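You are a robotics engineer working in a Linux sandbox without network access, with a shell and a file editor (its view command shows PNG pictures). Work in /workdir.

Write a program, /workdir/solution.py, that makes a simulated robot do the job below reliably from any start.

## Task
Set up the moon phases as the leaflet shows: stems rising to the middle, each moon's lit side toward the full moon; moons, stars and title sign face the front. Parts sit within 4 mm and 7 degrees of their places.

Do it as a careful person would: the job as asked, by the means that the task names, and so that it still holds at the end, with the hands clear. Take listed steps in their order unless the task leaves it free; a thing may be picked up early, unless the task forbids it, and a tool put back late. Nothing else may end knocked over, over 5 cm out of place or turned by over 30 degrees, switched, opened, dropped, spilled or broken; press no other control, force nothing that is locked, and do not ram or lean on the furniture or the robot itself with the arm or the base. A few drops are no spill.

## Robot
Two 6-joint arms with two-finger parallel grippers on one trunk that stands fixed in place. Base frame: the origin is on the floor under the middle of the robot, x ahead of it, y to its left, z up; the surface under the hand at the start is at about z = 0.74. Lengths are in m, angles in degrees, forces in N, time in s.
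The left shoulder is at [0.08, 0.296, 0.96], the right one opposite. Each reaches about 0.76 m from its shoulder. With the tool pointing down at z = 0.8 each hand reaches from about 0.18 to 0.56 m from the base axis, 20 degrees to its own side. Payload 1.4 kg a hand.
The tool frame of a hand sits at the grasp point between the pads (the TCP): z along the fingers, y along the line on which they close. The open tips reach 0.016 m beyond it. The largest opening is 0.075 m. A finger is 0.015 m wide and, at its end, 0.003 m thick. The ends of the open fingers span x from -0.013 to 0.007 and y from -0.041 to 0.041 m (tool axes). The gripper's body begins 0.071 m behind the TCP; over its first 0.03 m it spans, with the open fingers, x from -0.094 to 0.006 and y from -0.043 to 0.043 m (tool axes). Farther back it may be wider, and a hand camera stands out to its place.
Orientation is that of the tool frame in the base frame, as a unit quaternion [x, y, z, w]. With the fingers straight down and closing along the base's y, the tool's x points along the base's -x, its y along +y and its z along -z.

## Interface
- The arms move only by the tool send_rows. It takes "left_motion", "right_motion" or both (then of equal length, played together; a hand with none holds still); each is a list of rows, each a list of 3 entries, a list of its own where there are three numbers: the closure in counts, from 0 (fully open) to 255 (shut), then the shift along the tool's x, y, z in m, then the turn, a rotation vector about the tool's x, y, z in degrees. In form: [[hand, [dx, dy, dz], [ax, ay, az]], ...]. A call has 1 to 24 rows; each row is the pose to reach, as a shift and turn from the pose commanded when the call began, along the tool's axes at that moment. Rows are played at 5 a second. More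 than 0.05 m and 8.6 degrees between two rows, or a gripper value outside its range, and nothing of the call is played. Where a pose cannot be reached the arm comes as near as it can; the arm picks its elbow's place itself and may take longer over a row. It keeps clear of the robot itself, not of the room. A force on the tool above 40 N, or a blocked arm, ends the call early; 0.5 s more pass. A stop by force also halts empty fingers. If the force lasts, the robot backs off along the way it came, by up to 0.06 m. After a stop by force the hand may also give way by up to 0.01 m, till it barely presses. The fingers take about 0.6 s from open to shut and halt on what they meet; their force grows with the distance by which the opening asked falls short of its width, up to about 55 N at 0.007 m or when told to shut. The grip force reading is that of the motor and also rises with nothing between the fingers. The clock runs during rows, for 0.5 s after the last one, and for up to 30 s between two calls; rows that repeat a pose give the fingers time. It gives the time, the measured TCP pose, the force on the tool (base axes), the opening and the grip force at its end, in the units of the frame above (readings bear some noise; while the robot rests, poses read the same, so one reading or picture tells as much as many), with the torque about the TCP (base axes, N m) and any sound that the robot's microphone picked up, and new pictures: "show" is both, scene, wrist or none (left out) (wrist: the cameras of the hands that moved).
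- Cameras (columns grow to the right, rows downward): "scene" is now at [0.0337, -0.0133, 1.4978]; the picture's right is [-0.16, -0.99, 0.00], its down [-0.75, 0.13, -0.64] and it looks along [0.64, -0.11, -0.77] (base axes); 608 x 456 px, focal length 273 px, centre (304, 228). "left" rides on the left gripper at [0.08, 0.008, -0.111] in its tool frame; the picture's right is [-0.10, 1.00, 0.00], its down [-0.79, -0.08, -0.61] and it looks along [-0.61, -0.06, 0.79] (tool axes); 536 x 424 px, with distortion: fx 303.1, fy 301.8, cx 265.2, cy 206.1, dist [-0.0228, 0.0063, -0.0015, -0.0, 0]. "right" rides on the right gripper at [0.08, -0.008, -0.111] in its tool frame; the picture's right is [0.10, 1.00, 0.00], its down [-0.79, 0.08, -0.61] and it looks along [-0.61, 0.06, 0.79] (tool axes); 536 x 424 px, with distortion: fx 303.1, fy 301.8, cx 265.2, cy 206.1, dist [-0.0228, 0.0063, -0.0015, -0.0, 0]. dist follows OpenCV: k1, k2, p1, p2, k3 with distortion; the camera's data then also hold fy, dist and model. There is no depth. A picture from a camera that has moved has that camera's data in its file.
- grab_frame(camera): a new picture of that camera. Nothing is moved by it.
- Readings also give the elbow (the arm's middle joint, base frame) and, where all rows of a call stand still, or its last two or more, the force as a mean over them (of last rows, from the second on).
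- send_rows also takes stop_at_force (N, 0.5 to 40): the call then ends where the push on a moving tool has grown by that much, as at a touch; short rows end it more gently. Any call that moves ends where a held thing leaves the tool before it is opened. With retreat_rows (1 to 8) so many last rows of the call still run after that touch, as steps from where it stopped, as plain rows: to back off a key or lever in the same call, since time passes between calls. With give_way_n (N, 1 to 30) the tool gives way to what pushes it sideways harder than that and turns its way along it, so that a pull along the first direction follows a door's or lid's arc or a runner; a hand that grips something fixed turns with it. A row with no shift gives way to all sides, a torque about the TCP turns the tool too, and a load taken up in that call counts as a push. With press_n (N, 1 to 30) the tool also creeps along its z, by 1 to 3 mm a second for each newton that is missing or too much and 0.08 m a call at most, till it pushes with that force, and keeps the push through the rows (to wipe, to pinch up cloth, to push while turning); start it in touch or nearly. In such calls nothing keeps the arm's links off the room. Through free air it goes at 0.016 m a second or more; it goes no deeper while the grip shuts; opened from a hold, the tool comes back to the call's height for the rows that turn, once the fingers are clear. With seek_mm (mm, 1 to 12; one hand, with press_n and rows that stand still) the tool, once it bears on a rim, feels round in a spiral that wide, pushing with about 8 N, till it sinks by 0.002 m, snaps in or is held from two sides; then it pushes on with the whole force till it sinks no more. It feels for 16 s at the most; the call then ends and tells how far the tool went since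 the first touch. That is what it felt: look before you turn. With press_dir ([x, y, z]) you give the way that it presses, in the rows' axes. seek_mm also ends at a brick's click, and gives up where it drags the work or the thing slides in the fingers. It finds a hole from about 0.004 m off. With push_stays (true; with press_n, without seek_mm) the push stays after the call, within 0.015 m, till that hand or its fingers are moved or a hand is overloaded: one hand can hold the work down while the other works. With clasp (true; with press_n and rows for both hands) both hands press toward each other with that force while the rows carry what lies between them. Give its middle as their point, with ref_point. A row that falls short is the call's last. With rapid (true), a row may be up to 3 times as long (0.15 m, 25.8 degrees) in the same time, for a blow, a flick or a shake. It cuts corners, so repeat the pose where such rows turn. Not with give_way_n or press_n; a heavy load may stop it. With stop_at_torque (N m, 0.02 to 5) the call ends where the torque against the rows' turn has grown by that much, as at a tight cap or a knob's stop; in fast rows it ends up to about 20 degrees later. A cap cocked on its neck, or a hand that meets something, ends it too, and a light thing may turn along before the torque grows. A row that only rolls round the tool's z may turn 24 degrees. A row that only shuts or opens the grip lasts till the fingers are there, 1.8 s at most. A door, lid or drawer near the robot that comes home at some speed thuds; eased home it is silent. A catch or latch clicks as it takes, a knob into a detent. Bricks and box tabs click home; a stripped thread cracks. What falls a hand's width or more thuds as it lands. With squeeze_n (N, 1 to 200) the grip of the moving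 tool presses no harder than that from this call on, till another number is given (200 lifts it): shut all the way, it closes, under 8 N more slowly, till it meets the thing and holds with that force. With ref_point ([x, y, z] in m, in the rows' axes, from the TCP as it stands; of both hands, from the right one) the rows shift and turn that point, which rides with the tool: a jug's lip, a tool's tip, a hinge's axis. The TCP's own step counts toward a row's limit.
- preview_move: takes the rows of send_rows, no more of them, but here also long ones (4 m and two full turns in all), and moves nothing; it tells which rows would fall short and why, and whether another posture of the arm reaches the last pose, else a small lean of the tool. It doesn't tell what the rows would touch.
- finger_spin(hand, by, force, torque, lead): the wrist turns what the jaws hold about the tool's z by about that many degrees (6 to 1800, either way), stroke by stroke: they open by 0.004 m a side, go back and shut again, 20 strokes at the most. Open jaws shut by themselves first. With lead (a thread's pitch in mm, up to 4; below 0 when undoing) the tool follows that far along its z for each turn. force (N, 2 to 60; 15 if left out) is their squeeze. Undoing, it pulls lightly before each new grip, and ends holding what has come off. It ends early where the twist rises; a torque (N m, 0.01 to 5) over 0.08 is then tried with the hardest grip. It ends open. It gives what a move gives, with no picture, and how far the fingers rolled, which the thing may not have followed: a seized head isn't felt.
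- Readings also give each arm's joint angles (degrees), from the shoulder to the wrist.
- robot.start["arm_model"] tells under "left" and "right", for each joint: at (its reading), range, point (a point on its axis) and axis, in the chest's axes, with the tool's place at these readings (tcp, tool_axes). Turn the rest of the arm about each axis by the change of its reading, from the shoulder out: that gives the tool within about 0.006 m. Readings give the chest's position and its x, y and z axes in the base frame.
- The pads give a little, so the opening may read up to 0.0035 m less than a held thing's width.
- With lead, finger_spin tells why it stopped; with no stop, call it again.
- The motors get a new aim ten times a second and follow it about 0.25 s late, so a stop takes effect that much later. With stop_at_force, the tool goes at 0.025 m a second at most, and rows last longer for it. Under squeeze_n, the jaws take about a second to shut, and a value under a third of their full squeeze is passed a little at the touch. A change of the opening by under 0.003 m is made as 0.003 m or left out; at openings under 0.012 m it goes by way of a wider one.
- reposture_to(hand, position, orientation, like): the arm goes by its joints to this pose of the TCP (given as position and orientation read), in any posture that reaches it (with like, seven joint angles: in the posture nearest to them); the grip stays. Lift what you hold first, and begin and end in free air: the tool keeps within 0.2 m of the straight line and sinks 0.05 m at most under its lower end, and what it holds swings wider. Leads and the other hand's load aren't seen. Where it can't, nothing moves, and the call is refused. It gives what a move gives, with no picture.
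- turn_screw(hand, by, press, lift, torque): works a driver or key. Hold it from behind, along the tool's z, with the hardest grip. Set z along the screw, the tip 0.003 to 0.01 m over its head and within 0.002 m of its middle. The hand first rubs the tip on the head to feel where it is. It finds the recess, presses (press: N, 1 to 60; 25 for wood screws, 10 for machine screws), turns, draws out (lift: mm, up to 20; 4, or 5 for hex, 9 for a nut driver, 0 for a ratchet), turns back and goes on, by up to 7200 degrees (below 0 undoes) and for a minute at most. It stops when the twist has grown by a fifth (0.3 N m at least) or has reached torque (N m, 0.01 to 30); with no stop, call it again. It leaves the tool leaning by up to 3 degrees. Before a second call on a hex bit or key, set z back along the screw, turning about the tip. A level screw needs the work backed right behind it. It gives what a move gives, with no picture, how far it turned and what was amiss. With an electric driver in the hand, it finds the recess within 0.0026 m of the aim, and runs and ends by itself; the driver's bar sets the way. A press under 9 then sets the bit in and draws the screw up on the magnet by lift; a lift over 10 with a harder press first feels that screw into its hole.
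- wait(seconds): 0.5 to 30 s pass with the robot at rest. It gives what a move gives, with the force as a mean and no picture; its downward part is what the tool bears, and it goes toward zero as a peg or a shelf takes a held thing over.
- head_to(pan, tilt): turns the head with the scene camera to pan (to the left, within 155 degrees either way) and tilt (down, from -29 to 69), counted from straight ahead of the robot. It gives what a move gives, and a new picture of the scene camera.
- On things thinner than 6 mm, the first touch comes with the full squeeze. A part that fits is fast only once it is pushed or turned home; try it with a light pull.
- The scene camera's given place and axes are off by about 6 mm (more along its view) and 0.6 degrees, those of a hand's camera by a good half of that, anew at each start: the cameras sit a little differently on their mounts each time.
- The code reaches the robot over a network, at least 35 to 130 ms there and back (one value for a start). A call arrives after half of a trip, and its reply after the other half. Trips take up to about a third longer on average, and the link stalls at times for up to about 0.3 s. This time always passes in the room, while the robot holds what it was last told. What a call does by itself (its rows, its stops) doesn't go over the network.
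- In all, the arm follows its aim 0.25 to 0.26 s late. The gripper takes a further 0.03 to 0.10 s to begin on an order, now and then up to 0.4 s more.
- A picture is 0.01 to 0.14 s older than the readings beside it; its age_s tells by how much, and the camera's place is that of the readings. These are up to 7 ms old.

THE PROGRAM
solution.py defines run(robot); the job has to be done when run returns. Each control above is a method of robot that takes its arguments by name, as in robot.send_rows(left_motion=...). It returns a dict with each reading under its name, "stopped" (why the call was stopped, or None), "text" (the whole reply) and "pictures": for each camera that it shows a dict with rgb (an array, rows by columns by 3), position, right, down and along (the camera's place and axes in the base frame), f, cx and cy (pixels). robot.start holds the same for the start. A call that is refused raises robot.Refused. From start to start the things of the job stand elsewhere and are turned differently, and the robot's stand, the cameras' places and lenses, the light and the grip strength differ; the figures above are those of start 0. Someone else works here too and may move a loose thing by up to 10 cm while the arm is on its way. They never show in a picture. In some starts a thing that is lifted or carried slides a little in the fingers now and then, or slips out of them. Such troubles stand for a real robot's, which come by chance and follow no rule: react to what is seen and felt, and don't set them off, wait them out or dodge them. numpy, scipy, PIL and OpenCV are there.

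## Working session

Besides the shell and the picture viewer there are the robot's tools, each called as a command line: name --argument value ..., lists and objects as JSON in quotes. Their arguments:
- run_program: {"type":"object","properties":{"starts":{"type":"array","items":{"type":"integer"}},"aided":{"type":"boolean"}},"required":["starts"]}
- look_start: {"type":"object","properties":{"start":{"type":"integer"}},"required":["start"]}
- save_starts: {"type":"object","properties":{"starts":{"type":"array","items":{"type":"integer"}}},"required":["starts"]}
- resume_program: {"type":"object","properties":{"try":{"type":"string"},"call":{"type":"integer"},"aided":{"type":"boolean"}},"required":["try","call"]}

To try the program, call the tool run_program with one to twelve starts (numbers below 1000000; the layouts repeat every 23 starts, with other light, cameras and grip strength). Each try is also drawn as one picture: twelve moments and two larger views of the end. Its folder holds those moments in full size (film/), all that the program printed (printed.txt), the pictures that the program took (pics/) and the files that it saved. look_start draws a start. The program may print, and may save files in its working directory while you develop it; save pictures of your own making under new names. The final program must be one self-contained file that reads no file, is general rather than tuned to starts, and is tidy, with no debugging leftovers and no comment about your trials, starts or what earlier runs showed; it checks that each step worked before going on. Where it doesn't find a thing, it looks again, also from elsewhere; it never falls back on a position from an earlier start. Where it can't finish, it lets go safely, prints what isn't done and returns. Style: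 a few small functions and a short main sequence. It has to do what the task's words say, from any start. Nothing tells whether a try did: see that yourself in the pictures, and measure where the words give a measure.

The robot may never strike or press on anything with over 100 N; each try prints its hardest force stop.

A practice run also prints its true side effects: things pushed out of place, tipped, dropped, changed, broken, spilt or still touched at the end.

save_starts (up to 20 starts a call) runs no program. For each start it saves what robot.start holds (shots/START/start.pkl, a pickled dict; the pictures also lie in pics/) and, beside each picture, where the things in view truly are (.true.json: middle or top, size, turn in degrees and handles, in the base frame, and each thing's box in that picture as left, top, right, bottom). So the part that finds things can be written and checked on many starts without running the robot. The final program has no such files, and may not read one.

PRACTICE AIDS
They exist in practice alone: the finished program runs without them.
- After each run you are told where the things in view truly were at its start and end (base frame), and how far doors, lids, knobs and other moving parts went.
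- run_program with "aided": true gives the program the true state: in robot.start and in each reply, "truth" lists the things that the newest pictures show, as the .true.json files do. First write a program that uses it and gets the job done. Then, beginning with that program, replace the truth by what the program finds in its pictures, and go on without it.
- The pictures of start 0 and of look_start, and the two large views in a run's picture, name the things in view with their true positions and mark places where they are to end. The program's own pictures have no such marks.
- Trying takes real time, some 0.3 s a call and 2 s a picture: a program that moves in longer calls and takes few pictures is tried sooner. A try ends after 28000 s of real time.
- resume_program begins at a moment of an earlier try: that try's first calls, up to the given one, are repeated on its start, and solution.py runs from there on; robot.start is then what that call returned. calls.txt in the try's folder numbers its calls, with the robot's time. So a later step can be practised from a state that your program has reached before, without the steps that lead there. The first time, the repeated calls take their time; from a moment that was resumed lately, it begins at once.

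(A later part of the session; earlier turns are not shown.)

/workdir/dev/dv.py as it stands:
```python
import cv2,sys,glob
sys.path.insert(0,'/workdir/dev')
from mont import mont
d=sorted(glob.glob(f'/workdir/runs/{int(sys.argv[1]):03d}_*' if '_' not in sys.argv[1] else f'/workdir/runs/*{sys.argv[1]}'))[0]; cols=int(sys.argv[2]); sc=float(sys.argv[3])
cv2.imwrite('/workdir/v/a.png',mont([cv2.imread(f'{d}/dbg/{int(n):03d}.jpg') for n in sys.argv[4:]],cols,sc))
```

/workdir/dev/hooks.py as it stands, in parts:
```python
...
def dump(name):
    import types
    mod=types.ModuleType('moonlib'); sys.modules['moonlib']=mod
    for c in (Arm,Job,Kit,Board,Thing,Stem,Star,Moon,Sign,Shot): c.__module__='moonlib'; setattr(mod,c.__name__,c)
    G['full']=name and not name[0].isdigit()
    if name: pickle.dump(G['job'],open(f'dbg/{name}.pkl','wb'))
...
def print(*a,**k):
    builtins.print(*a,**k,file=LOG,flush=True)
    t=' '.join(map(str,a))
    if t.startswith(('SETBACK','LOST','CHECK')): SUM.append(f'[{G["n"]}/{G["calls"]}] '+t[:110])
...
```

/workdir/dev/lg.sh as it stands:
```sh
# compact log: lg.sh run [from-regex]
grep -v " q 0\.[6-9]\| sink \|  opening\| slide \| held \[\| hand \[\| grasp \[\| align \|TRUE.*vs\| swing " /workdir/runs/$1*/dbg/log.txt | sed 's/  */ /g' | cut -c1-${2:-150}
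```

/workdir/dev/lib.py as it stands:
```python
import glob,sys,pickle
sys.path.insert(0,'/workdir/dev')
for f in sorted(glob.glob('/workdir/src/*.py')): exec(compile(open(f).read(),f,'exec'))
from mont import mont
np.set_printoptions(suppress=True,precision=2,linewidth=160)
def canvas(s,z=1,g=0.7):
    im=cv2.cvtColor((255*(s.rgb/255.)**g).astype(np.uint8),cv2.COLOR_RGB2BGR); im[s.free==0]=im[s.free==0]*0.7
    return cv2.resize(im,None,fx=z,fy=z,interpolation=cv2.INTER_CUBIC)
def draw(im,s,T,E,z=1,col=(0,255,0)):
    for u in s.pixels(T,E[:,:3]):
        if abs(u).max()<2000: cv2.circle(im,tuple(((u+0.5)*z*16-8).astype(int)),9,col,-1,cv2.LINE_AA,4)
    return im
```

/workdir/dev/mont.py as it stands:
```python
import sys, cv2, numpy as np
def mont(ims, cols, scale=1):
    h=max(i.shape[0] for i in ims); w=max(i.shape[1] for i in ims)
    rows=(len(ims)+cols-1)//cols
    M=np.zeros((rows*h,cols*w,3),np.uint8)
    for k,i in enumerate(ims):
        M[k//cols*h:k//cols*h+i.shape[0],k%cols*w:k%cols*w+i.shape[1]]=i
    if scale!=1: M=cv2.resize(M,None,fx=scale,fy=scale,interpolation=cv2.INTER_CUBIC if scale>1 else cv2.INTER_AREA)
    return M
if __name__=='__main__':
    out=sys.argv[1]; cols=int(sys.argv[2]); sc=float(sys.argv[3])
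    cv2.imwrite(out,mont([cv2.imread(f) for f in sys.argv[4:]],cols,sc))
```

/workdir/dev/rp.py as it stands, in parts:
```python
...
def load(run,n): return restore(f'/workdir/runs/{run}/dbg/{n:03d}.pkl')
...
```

View /workdir/v/a.png

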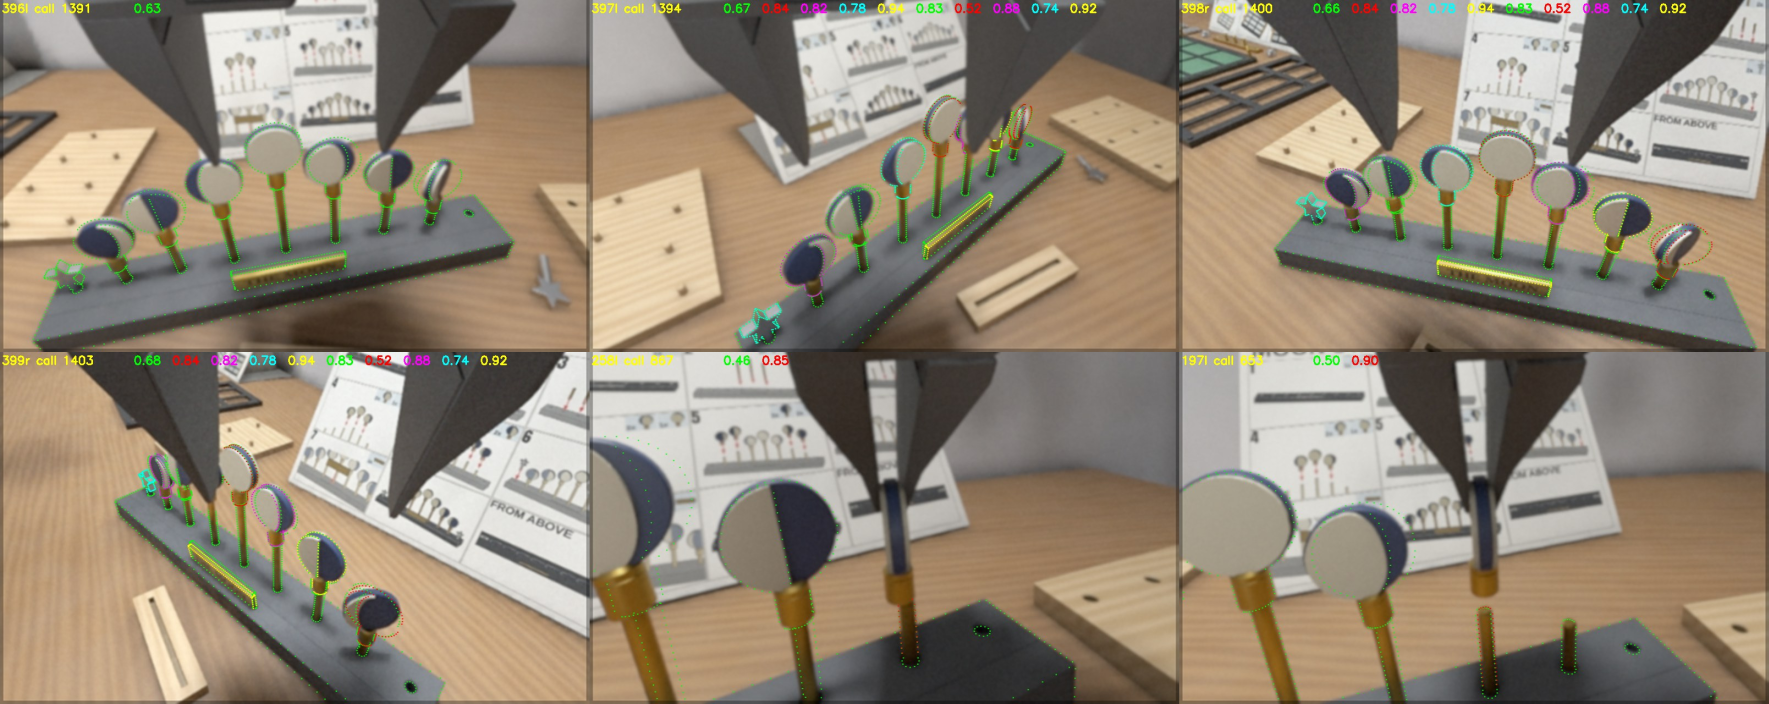

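```bash
cd /workdir && bash dev/lg.sh 059_start12 150 | grep -v "new spot\|merits\|final\|in hand\| slot \|flat\|q 0\.[5]" > /tmp/l.txt; head -1 /tmp/l.txt; grep -n "SETBACK" /tmp/l.txt | cut -c1-110 | head -14; sed -n '/dev drop of half/,$p' /tmp/l.txt | head -90
```

```text
SETBACK drops {3: 0.8, 10: 0.65, 15: 0.25}
1:SETBACK drops {3: 0.8, 10: 0.65, 15: 0.25}
3:SETBACK the stand does not follow
26:SETBACK dev drop of 72 mm stem from [ 462. -134. 842.]
47:SETBACK the 72 mm stem is not where it was
91:SETBACK the gibbous moon is not where it was
110:SETBACK dev drop of half moon from [446. 12. 994.]
120:SETBACK the half moon is not where it was
132:SETBACK the half moon is not where it was
139:SETBACK no grip takes the fallen half moon
156:SETBACK no grip takes the fallen half moon
170:SETBACK no grip takes the fallen half moon
182:SETBACK no grip takes the fallen half moon
204:SETBACK no grip takes the fallen half moon
209:SETBACK dev drop of star from [ 411. -419. 788.]
SETBACK dev drop of half moon from [446. 12. 994.]
TEXT 822 right hand out of reach, approached as far as the arm can: row 3 (row 3: joint 4 at its end (1 is at the shoulder); short by 0.008 m and 0.0 
PART 827 10 half moon
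 found half moon 0.552845304839465 [646.05 -76.82 747.8 ] 113.52999753270655
 at rest [634.02 -81.54 758.84] 113.52999753270655
 TRUE half moon [441. -12. 902.] 45
retrieve half moon right True [ 7.32 -2.67 1.5 ] [-0.06 0.44 -0.89]
 [239] r loose 0.49 3 [ 8.6 -13.8 5.6 -2.8 -0. 0.4]
 [240] r loose 0.42 [-0.2 -0.3 -0. -0. -0. -0.1]
 [241] r loose 0.42 [-0.1 -0.1 0. 0. -0. 0. ]
SETBACK the half moon is not where it was
TEXT 860 left hand out of reach, approached as far as the arm can: row 3 (row 3: joint 4 at its end (1 is at the shoulder); short by 0.01 m and 0.0 de
PART 869 10 half moon
 [242] r stand q 0.00 [ 0. 0. 0. 0. -0. 0.]
 found half moon 0.5629700676339572 [ 649.84 -117.19 752.19] 79.16290638979527
 at rest [ 643.6 -120.97 759.02] 79.16290638979527
 TRUE half moon [441. -12. 902.] 45
retrieve half moon right True [8.33 3.03 7.56] [ 0.03 0.4 -0.92]
 [246] r stand q 0.00 [0. 0. 0. 0. 0. 0.]
 [249] r loose 0.35 3 [-5.4 0.1 -0.3 -2.3 -0. 1.1]
 [250] r loose 0.26 [ 0.1 0.6 -0.4 -0.2 -0. 0.1]
 [251] r loose 0.21 [ 0. 0.5 -0.2 -0. -0. 0. ]
SETBACK the half moon is not where it was
TEXT 907 left hand out of reach, approached as far as the arm can: row 3 (row 3: joint 4 at its end (1 is at the shoulder); short by 0.011 m and 0.0 d
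PART 916 10 half moon
 [252] r stand q 0.00 [ 0. 0. 0. 0. -0. 0.]
 found half moon 0.5525385602634756 [ 696.06 -101.29 792.79] 78.26590113509346
 at rest [711.19 -89.49 787.14] 78.26590113509346
 TRUE half moon [441. -12. 902.] 45
SETBACK no grip takes the fallen half moon
TEXT 929 left hand out of reach, approached as far as the arm can: row 3 (row 3: joint 4 at its end (1 is at the shoulder); short by 0.01 m and 0.0 de
PART 937 11 half moon
half moon left 0.009 tilt 0 [ 0. -0. 0.05] 0 1.2589774376157605
 place -30
 [266] l seated [ -0.3 0.9 -14.3 1.2 -0.3 0.5]
 [268] l stands [ 0.2 0.8 -0.6 0.5 1.5 -32.1]
 twist half moon left 0.009 tilt 35 [-0. 0. 0.06] 32.079949672391194 32.079949672391194 0.6860222781417876
 [275] l stands [0.3 0.1 0.2 0.8 0.2 0.4]
PART 996 10 half moon
 [276] r stand q 0.00 [ 0. 0. 0. -0. 0. 0.]
 found half moon 0.536512459138311 [ 693.2 -100.71 786.13] 85.45113461499844
 TRUE half moon [444. -11. 901.] 47
 [280] r stand q 0.00 [ 0. 0. 0. -0. 0. 0.]
 found half moon 0.5841527773639349 [703.27 -96.99 780.59] 87.62685822900906
 at rest [719.56 -87.78 773.54] 87.62685822900906
 TRUE half moon [444. -11. 901.] 47
SETBACK no grip takes the fallen half moon
TEXT 1020 left hand out of reach, approached as far as the arm can: row 3 (row 3: joint 4 at its end (1 is at the shoulder); short by 0.01 m and 0.0 d
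PART 1026 12 crescent moon
crescent moon right 0.009 tilt 50 [ 0. -0. 0.05] 0 0.9756174120259068
 place 90
 [296] r seated [ -1.2 0.1 -11.7 0.3 -0.8 -0.2]
 [298] r stands [ 0.1 -0. -0.1 -0.5 0.1 90. ]
 twist crescent moon right 0.009 tilt 5 [ 0. -0. 0.05] -90.03365721383574 -90.03365721383574 0.8216292697624047
 [304] r stands [ 0.7 -0.4 -0.2 -0.4 -0.1 1.1]
PART 1099 10 half moon
 [305] r stand q 0.19 [ 0. 0. 0. -0. 0. 0.]
 found half moon 0.6454649971915292 [ 706.56 -105.15 783.4 ] 81.90744253926586
 at rest [723.77 -98.02 776.11] 81.90744253926586
 TRUE half moon [444. -11. 901.] 47
SETBACK no grip takes the fallen half moon
TEXT 1114 left hand out of reach, approached as far as the arm can: row 4 (row 4: joint 4 at its end (1 is at the shoulder); short by 0.007 m and 0.0 
PART 1120 13 crescent moon
crescent moon left 0.009 tilt 15 [-0. 0. 0.06] 0 1.4457391182001198
 place 0
 [322] r stand q 0.49 [-0.3 0. -0.2 0. 0. -0. ]
 [322] l seated [ 0.7 -0.2 -11.5 0.8 -0.4 -0.6]
 [324] l stands [ 0.2 -0.2 0.2 -0.2 2.5 -0.1]
PART 1160 10 half moon
 found half moon 0.592771674751805 [ 716.91 -109.39 777.21] 91.98591637753866
 at rest [ 735.09 -106.16 769.52] 91.98591637753866
 TRUE half moon [444. -11. 901.] 47
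SETBACK no grip takes the fallen half moon
TEXT 1177 left hand out of reach, approached as far as the arm can: row 3 (row 3: joint 4 at its end (1 is at the shoulder); short by 0.011 m and 0.0 
PART 1185 14 star
star right 0.008 tilt 40 [-0. 0. 0.05] 0 0.2887365453947772
 place 80
 [339] r seated [ 1.5 0.5 -17.5 0.3 -1.4 -0.2]
 [341] r stands [-0.2 0. 0. 0.2 0.1 81. ]
 twist star left 0.008 tilt 50 [-0. 0. 0.05] -81.0396874160513 -81.0396874160513 0.44168782479920515
 [343] l stand q 0.49 [-1.3 -0.2 0. 0. -0.2 -0.4]
 [345] l stand q 0.46 [ 0.5 0.1 -0.1 0.2 -0.1 0.1]
 [347] l stands [ 0. -0.2 -0.2 -0.2 0.9 2. ]
PART 1254 10 half moon
 [348] r stand q 0.00 [ 0. 0. 0. -0. 0. -0.]
 found half moon 0.5296868233293189 [720.97 -95.56 768.7 ] 82.55583656028737
 TRUE half moon [444. -11. 900.] 48
 [352] r stand q 0.00 [ 0. 0. 0. -0. -0. -0.]
 found half moon 0.5494222929983428 [724.15 -49.74 765.35] 105.90905367155798
 TRUE half moon [444. -11. 900.] 48
```

```bash
cd /workdir && grep -H "slipped out\|left the tool" runs/*/dbg/log.txt runs/*/printed.txt | grep -v TEXT | cut -c1-140 | sort -u | head -20; sed -n '/dev drop of star/,$p' /tmp/l.txt | grep -v "TRUE half\|joint 4 at\|stand q 0.00" | head -100
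```

```text
runs/021_start0/printed.txt:SETBACK the right arm was stopped: stopped in row 4 (right hand): the held thing left the tool; the commanded po
runs/021_start0/printed.txt:[80/215] SETBACK the right arm was stopped: stopped in row 4 (right hand): the held thing left the tool; the com
runs/021_start9/printed.txt:SETBACK the right arm was stopped: stopped in row 12 (right hand): the held thing left the tool; the commanded p
runs/021_start9/printed.txt:[15/52] SETBACK the right arm was stopped: stopped in row 12 (right hand): the held thing left the tool; the com
runs/029_start12/dbg/log.txt:SETBACK the right arm was stopped: stopped in row 4 (right hand): the held thing left the tool; the commanded p
runs/029_start12/printed.txt:[13/37] SETBACK the right arm was stopped: stopped in row 4 (right hand): the held thing left the tool; the com
runs/029_start17/dbg/log.txt:SETBACK the left arm was stopped: stopped in row 6 (left hand): the held thing left the tool; the commanded pos
runs/035_start11/printed.txt:<run_path>.Setback: the right arm was stopped: stopped in row 7 (right hand): the held thing left the tool; the
runs/043_start9/dbg/log.txt:SETBACK right arm: the 116 mm stem has slipped out
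runs/043_start9/dbg/log.txt:SETBACK right arm: the 94 mm stem has slipped out
runs/043_start9/printed.txt:[12/65] SETBACK right arm: the 94 mm stem has slipped out
runs/043_start9/printed.txt:[4/15] SETBACK right arm: the 116 mm stem has slipped out
runs/043_start9/printed.txt:[53/262] SETBACK right arm: the 94 mm stem has slipped out
runs/044_start9/dbg/log.txt:SETBACK right arm: the 116 mm stem has slipped out
runs/044_start9/dbg/log.txt:SETBACK right arm: the 94 mm stem has slipped out
runs/044_start9/printed.txt:[101/444] SETBACK right arm: the 94 mm stem has slipped out
runs/044_start9/printed.txt:[4/16] SETBACK right arm: the 116 mm stem has slipped out
runs/044_start9/printed.txt:[48/240] SETBACK right arm: the 94 mm stem has slipped out
runs/045_start9/dbg/log.txt:SETBACK right arm: the 116 mm stem has slipped out
runs/045_start9/dbg/log.txt:SETBACK right arm: the 50 mm stem has slipped out
SETBACK dev drop of star from [ 411. -419. 788.]
PART 1318 15 star
 found star 0.728563001078944 [ 412.27 -423.48 797.52] 1.5588592765885265
 at rest [ 412.04 -423.41 797.96] 1.5588592765885265
retrieve star right False [-0. 1.55 50.8 ] [-0.28 -0.01 -0.96]
 [371] r loose 0.80 3 [ 0.4 0.5 0.5 -0. -0.5 -0. ]
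 [372] r loose 0.77 [-0.2 0.2 -0.3 -0.1 0.1 -0. ]
 [373] r loose 0.78 [ 0.5 -0.8 0.1 -0. 0.1 0. ]
 place -90
 [386] r seated [ -0. -0.3 -17.8 -0. 0.2 -0. ]
 [388] r stands [ -0.1 0.1 0.2 -0. 0.3 -92.4]
 twist star right 0.008 tilt 0 [ 0. -0. 0.05] -87.60490334147053 -87.60490334147053 0.2481777377557545
 [394] r stands [ -0. 0.2 -0.2 1.3 -0.4 178.9]
PART 1412 10 half moon
 found half moon 0.6268865278550795 [724.57 -46.11 775.55] 97.12662702382673
 at rest [740.04 -35.75 768.24] 97.12662702382673
SETBACK no grip takes the fallen half moon
PART 1435 16 title sign
title sign right 0.004 tilt 0 [-0.02 -0. 0.03] 0 0.8093564772651838
 place 0
 [405] r stand q 0.43 [ 0. 0. 0. -0. 0. 0.]
SETBACK the stand is not where it was
PART 1473 16 title sign
 place 0
 [406] r stand q 0.35 [ 0. 0. 0. -0. -0. -0.]
SETBACK the stand is not where it was
PART 1497 16 title sign
 place 0
 [407] r stand q 0.44 [ 0. 0. 0. -0. 0. 0.]
SETBACK the stand is not where it was
PART 1523 16 title sign
 place 0
 [408] r stand q 0.44 [ 0. 0. 0. 0. 0. -0.]
SETBACK the stand is not where it was
PART 1557 16 title sign
 found title sign 0.8102206988812468 [272.24 79.43 756.02] 1.1893457072682625
 at rest [272.53 78.9 754.65] 1.1893457072682625
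retrieve title sign left False [-20.52 0. 32.98] [-0.1 -0.01 -0.99]
 [416] l loose 0.92 3 [ 1. -1.6 -0.1 0.7 0.3 -0.2]
 [417] l loose 0.82 [-0.2 0.3 0.2 -0.1 -0. 0. ]
 [418] l loose 0.86 [-0. -0.1 0.3 -0. 0. -0. ]
 place 0
 ends [-40.16 7.94 15.84 59.63 7.35 22.22]
TEXT 1648 stopped in row 8 (left hand): the force on the tool passed its limit at 40 N (the readings are from after the stop); the commanded pose is n
SETBACK left arm: stopped in row 8 (left hand): the force on the tool passed its limit at 40 N (the readings are from after the stop); the commanded p
 tight way left -0.006 clear 0.005 at 0.0 arms 0.078 full moon in travel
PART 1668 16 title sign
 place 0
 [441] l stand q 0.49 [ 1.7 0.7 0.4 -0.3 -0.1 0. ]
 [443] l stand q 0.49 [ 0.4 0.3 -0. -0.2 -0.1 0.1]
 ends [-50.98 -1.47 8.38 48.97 -4.26 7.35]
SETBACK the title sign is stuck
 tight way left -0.004 clear -0.000 at 0.0 arms 0.079 full moon in travel
PART 1747 16 title sign
 place 0
 [450] l stand q 0.46 [-4. 1.1 0.4 -2.2 -0.2 2.4]
 [452] l stand q 0.48 [-0.1 -0.9 1.4 -0.3 0. 0.2]
 [454] l stand q 0.47 [-0. -0.9 2.4 -0.2 0.6 -0.7]
 [456] l stand q 0.43 [ 0. 0. 0. -0. 0. 0.]
SETBACK the stand is not where it was
 tight way left -0.013 clear -0.009 at 0.0 arms 0.082 full moon in travel
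 lit full moon 0.0 0.0
 lit gibbous moon 20.96295983094014 -42.45910480790551
 lit gibbous moon 42.79298695317789 -37.417604452232474
 lit half moon 82.2676710276053 -69.25604208057587
 lit crescent moon 128.56615458036248 92.73188791700143
 lit crescent moon 146.24592043453657 104.94670836304705
PART 1830 7 full moon
 twist full moon left 0.009 tilt 25 [-0. 0. 0.05] 2.3059637294807374 2.3059637294807374 0.785771151411688
 [466] l stands [ 0.3 -0. -0.4 -0.2 0.6 1. ]
PART 1850 10 half moon
 found half moon 0.6273009247250028 [718.81 -42.81 778.58] 91.72639639389237
 at rest [734.16 -32.13 771.47] 91.72639639389237
SETBACK no grip takes the fallen half moon
PART 1873 12 crescent moon
 twist crescent moon right 0.009 tilt 0 [ 0. -0. 0.05] -3.9214208746597023 -3.9214208746597023 0.9506428656948225
 [476] r stands [-0.4 0.9 0.6 0.6 -0.9 -2. ]
PART 1889 10 half moon
 found half moon 0.655980110168457 [727.63 -42.13 774.77] 103.1131065226544
 at rest [743.1 -31.68 767.59] 103.1131065226544
SETBACK no grip takes the fallen half moon
PART 1912 16 title sign
 found title sign 0.7851091423290688 [ 285.21 -171.08 753. ] 0.19932304773647866
 at rest [ 284.83 -171.26 753.91] 0.19932304773647866
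retrieve title sign left False [-22.05 0. 32.64] [-0.34 0. -0.94]
 [488] l loose 0.95 3 [-2.2 -1.9 1.9 -0.3 0.3 0.6]
 [489] l loose 0.82 [-0.1 -0.1 -0.4 0. -0.1 0.1]
 [490] l loose 0.81 [ 0.3 -0.6 0.1 0.2 -0. 0.1]
 place 0
 ends [-41.69 -1.79 7.73 58.23 -1.3 11.68]
TEXT 2010 stopped in row 8 (left hand): the arm was blocked (hand on something outside); the commanded pose is now the measured one
SETBACK left arm: stopped in row 8 (left hand): the arm was blocked (hand on something outside); the commanded pose is now the measured one
 tight way left -0.004 clear 0.000 at 0.0 arms 0.093 gibbous moon in travel
 tight way right -0.004 clear 0.011 at 0.8 arms 0.446 fix in travel
PART 2034 16 title sign
 place 0
 ends [-48.69 0.72 4.58 51.3 1.61 4.92]
 [518] l stands [-0. -0.1 -1.3 -3.7 0. 0.5]
PART 2065 10 half moon
 found half moon 0.6440810625561438 [719.75 -47.69 779.35] 97.4767935505556
```

```bash
cd /workdir && python - <<'EOF'
import re,glob,numpy as np
for f in sorted(glob.glob('runs/0[345]*/dbg/log.txt')):
    L=[(int(m[1]),m[2],float(m[3]),np.array(m[4].split(),float)) for m in re.finditer(r'\[(\d+)\] [lr] (stand|stem rack|moon rack|slotted block) q ([\d.]+) \[([^\]]*)\]',open(f).read())]
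    if len(L)<150: continue
    q=np.array([l[2] for l in L]); d=np.array([np.linalg.norm(l[3][:3]) for l in L])
    print(f[5:16],len(L),np.percentile(q,[0,1,5,25,50]).round(2),'low:',[(l[0],l[2]) for l in L if l[2]<0.48][:8],'big:',[(l[0],l[2],int(x)) for l,x in zip(L,d) if x>15 and l[0]>3][:5])
EOF
grep -n "gibbous moon is not\|stem is not" -B7 runs/059_start12/dbg/log.txt | cut -c1-140 | head -40
```

```text
033_start14 174 [0.27 0.73 0.76 0.79 0.82] low: [(176, 0.27)] big: [(128, 0.75, 15)]
033_start22 402 [0.59 0.62 0.65 0.72 0.79] low: [] big: [(307, 0.59, 18)]
033_start6/ 431 [0.55 0.64 0.68 0.73 0.77] low: [] big: [(4, 0.87, 15)]
048_start18 327 [0.55 0.6  0.66 0.76 0.82] low: [] big: [(254, 0.86, 15)]
048_start19 332 [0.5  0.55 0.6  0.76 0.84] low: [] big: [(255, 0.84, 16), (323, 0.59, 19)]
048_start26 361 [0.55 0.57 0.61 0.74 0.81] low: [] big: [(259, 0.83, 17)]
059_start12 414 [0.   0.   0.43 0.68 0.8 ] low: [(71, 0.38), (79, 0.0), (83, 0.0), (97, 0.0), (101, 0.19), (242, 0.0), (246, 0.0), (252, 0.0)] big: []
059_start21 302 [0.62 0.66 0.72 0.8  0.84] low: [] big: []
059_start22 400 [0.17 0.47 0.57 0.68 0.78] low: [(256, 0.47), (258, 0.46), (260, 0.46), (262, 0.47), (264, 0.47), (374, 0.31), (436, 0.17)] big: [(370, 0.63, 21), (428, 0.91, 21), (442, 0.88, 19), (457, 0.68, 18)]
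059_start3/ 330 [0.07 0.57 0.64 0.75 0.81] low: [(297, 0.07)] big: []
243-      TRUE short stem [ 625. -124.  744.] 90
244-retrieve 72 mm stem right True [ 4.1  11.28  9.  ] [-0.    0.34 -0.94]
245-  [91] r stand q 0.86 [ 1.1  1.2  0.1  0.4 -0.3 -0.4]
246-  [94] r loose 0.47 3 [-1.8 -1.3  1.8  0.2  1.   0. ]
247-  [95] r loose 0.44 [-1.   0.5  0.  -0.1 -0.2 -0. ]
248-  [96] r loose 0.32 [-0.3 -0.1  0.2 -0.  -0.   0. ]
249-   opening 0.0
250:SETBACK the 72 mm stem is not where it was
--
492-  [185] l stands [-0.1  0.1  0.1  1.6  0.5 -3. ]
493-PART 663 8 gibbous moon
494-gibbous moon right 0.009 tilt 55 [ 0.   -0.    0.05] 0 0.5087626409103626
495-  [186] r moon rack q 0.74 [ 4.8 -2.2 -5.7  0.3  1.3  0.3]
496-  [187] r moon rack q 0.73 [-0.1 -0.3 -0.4  0.2 -0.2 -0.1]
497-  [187] r grasp [ 1.8  2.6 28.1  0.4  0.6  0.6]
498-  [188] r moon rack q 0.63 [ 0.6  0.8 -0.7  0.1  0.1  0. ]
499:SETBACK the gibbous moon is not where it was
```

```bash
cd /workdir && cat > /tmp/t.py <<'EOF'
exec(open('/workdir/dev/rp.py').read())
dump(None)
for run in ('059_start21','059_start3','048_start18','048_start26','059_start22','059_start12'):
    out=[]
    for f in sorted(glob.glob(f'/workdir/runs/{run}/dbg/[0-9]*.pkl')):
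        j=pickle.load(open(f,'rb'))
        out.append((max(norm((a.aim-a.read)[:3,3]) for a in j.arms)*1000,int(f[-7:-4])))
    print(run,np.percentile([o[0] for o in out],[50,90,99]),[(round(a),b) for a,b in sorted(out)[-5:]])
EOF
python /tmp/t.py; head -22 runs/059_start12/dbg/log.txt | cut -c1-150; python dev/dv.py 059_start12 3 0.55 188 96 232 235 236 432
```

```text
059_start21 [3.39 5.05 8.37] [(8, 161), (9, 331), (9, 332), (19, 124), (19, 125)]
059_start3 [4.08 5.74 8.45] [(8, 366), (9, 354), (9, 355), (12, 323), (13, 324)]
048_start18 [ 3.52  5.44 11.41] [(8, 319), (13, 310), (13, 311), (13, 316), (13, 317)]
048_start26 [2.82 4.88 9.26] [(9, 258), (10, 338), (10, 339), (15, 75), (15, 76)]
059_start22 [3.12 4.75 8.74] [(9, 387), (15, 468), (15, 469), (16, 368), (33, 369)]
059_start12 [  3.74   9.5  122.94] [(128, 433), (130, 430), (130, 431), (138, 508), (138, 509)]
SETBACK drops {3: 0.8, 10: 0.65, 15: 0.25}
  [2] l moon rack q 0.79 [ 2.9 -4.8  2.4 -0.4 -2.3  0. ]
  [4] r stem rack q 0.86 [ -3.8 -11.1   3.    0.4  -2.3  -1.1]
  [5] l moon rack q 0.82 [-1.4 -1.3 -0.7  0.   0.1  0.4]
  [6] l moon rack q 0.83 [ 0.   0.2  0.6 -0.1 -0.3 -0.4]
  [7] l moon rack q 0.83 [ 0.2 -0.7  0.5 -0.3 -0.3  0.1]
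route 49 227.7326431079329 [ 0.57 -0.05] 88.60782754556067 [ 0.44 -0.03] -76.39217245443933
  [8] r stand q 0.92 [ 2.1 -3.5 -4.1  0.6  1.  -0.7]
  [9] r stand q 0.86 [ 0.7 -0.9 -0.1 -0.1 -0.  -0. ]
  [9] r grasp [-0.9  2.2 30.1 -0.4 -0.2  0.5]
  [10] r stand q 0.72 [-0.1 -3.1 -0.3  0.   0.1 -0.2]
  [10] r grasp [-3.7 -1.1  1.3  0.2  0.1 -0.4]
  [11] r stand q 0.77 [-1.4  2.2 -0.2 -0.3 -0.  -0.3]
  [11] r grasp [ 2.8 -1.5 -0.8  0.  -0.1  0.2]
  [12] r stand q 0.76 [ 0.3 -0.3 -0.1 -0.  -0.   0.2]
  [12] r grasp [-1.1  0.  -0.5  0.3 -0.1 -0.3]
   opening 0.064
  [13] r stand q 0.75 [-0.   0.2  0.2 -0.1  0.   0.1]
  [13] r in hand [-1.7  0.  -1.2  0.5  0.2 -0.1]
   slide [ 0.65  0.34 -0.22] [0. 0. 0.]
   slide [-4.02  5.39  1.95] [ 0.39  0.2  -0.13]
   slide [ 2.99 10.61  2.17] [-2.02  3.43  1.04]
```

View /workdir/v/a.png

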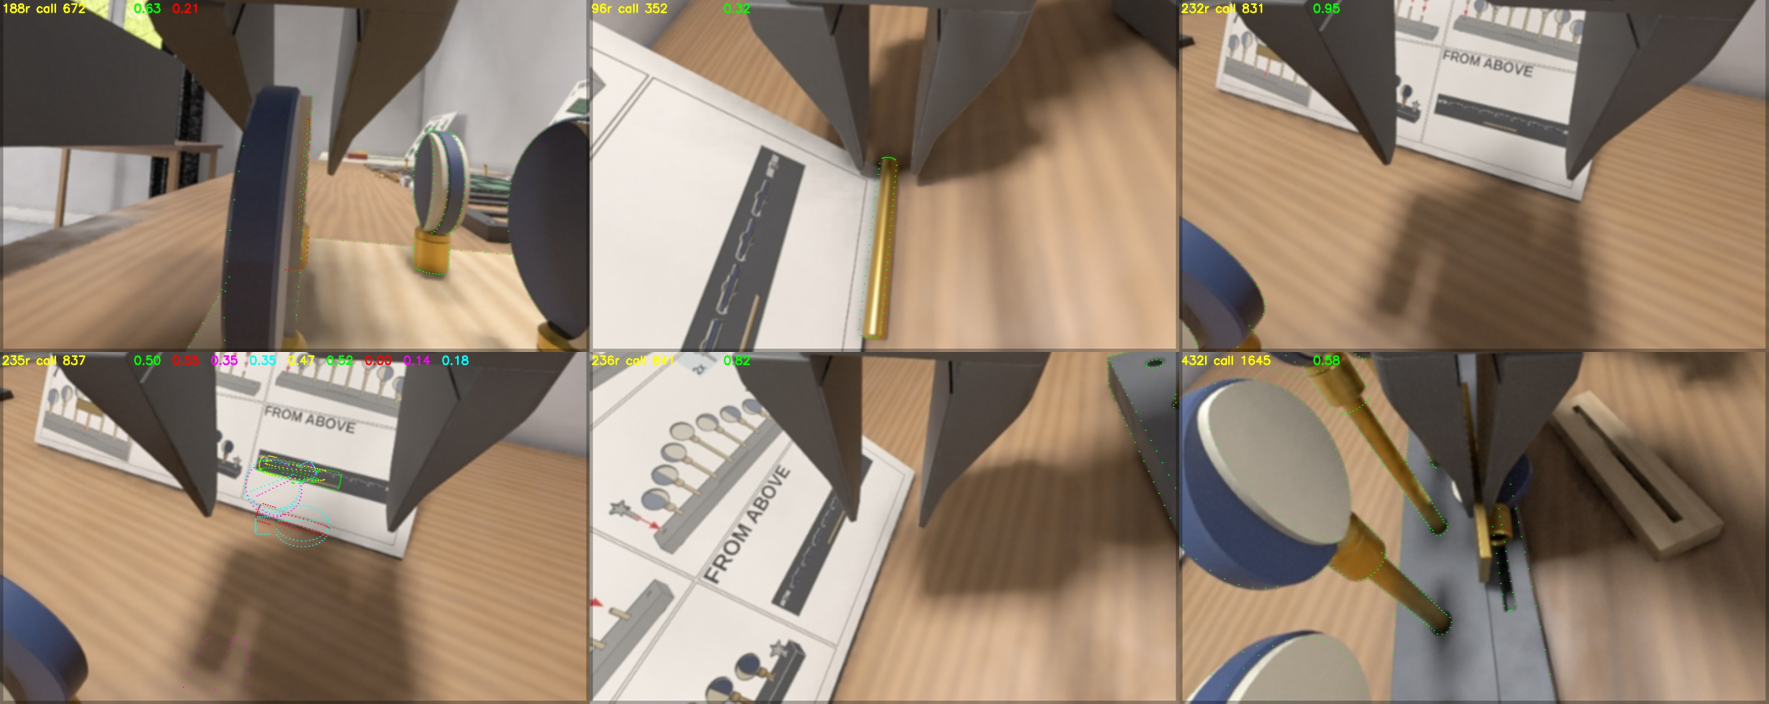

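```bash
cd /workdir && sed -n 22,48p runs/059_start12/dbg/log.txt | cut -c1-120; grep -h "found " runs/059*/dbg/log.txt runs/04[345]*/dbg/log.txt | grep stem | awk '{print $5}' | cut -c1-4 | tr '\n' ' '
```

```text
   slide [ 2.99 10.61  2.17] [-2.02  3.43  1.04]
   slide [ 7.3 13.4  3.1] [-0.23  9.8   2.34]
   slide [16.2  26.12 -0.46] [ 4.15 17.84  4.2 ]
   slide [ 0.42 23.89  0.32] [13.87 33.51  3.92]
   slide [ 7.26 36.89  0.35] [14.12 35.    4.11]
   slide [ 0.43 45.69  0.03] [18.48 35.    4.33]
SETBACK the stand does not follow
TEXT 61 left hand out of reach, approached as far as the arm can: row 3 (row 3: joint 4 at its end (1 is at the shoulder
route 39 185.1068665480059 [0.52 0.04] 73.0962927685622 [ 0.44 -0.04] -76.9037072314378
  [14] l stand q 0.94 [-4.5 -2.5 -5.2  1.1 -0.8 -0.2]
  [15] l stand q 0.90 [-0.2 -1.1  0.2  0.3 -0.1  0. ]
  [15] l grasp [-0.  -0.3 29.1 -0.3  0.5 -0. ]
  [16] l stand q 0.88 [ 0.7 -0.1  0.4 -0.1 -0.   0. ]
  [16] l grasp [ 0.6  1.2  0.3 -0.1 -0.1  0.2]
  [17] l stand q 0.90 [ 1.   1.7  0.1 -0.   0.  -0.2]
  [17] l grasp [ 1.9  1.3 -0.7 -0.1 -0.6 -0.2]
  [18] l stand q 0.86 [ 0.1  0.2 -0.1 -0.1  0.  -0. ]
  [18] l grasp [ 0.6  0.7  0.9  0.3 -0.2  0.1]
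   opening 0.0663
  [19] l stand q 0.85 [ 0.  -0.1  0.1 -0.   0.1 -0.1]
  [19] l in hand [ 0.7  1.5  0.8  0.1 -0.   0.1]
   slide [-0.11 -0.13 -0.08] [0. 0. 0.]
   slide [ 5.95 13.41  0.87] [-0.06 -0.08 -0.05]
   slide [10.8  12.45  0.84] [3.5  7.97 0.47]
   slide [ 8.7  -4.45  0.38] [ 9.98 15.44  0.98]
   slide [ 7.7  11.12 -1.16] [15.21 12.77  1.21]
   slide [ 6.96 -7.36  0.55] [19.82 19.44  0.51]
0.52 0.12 0.51 0.0 0.54 0.52 0.60 0.83 0.46 0.77 0.77 0.62 0.82 0.81 0.88 0.83 0.86 0.85 0.82 0.83 0.40 0.09 0.44 0.84 0.79 0.82 0.70 0.84 0.79 0.69 0.65 
```

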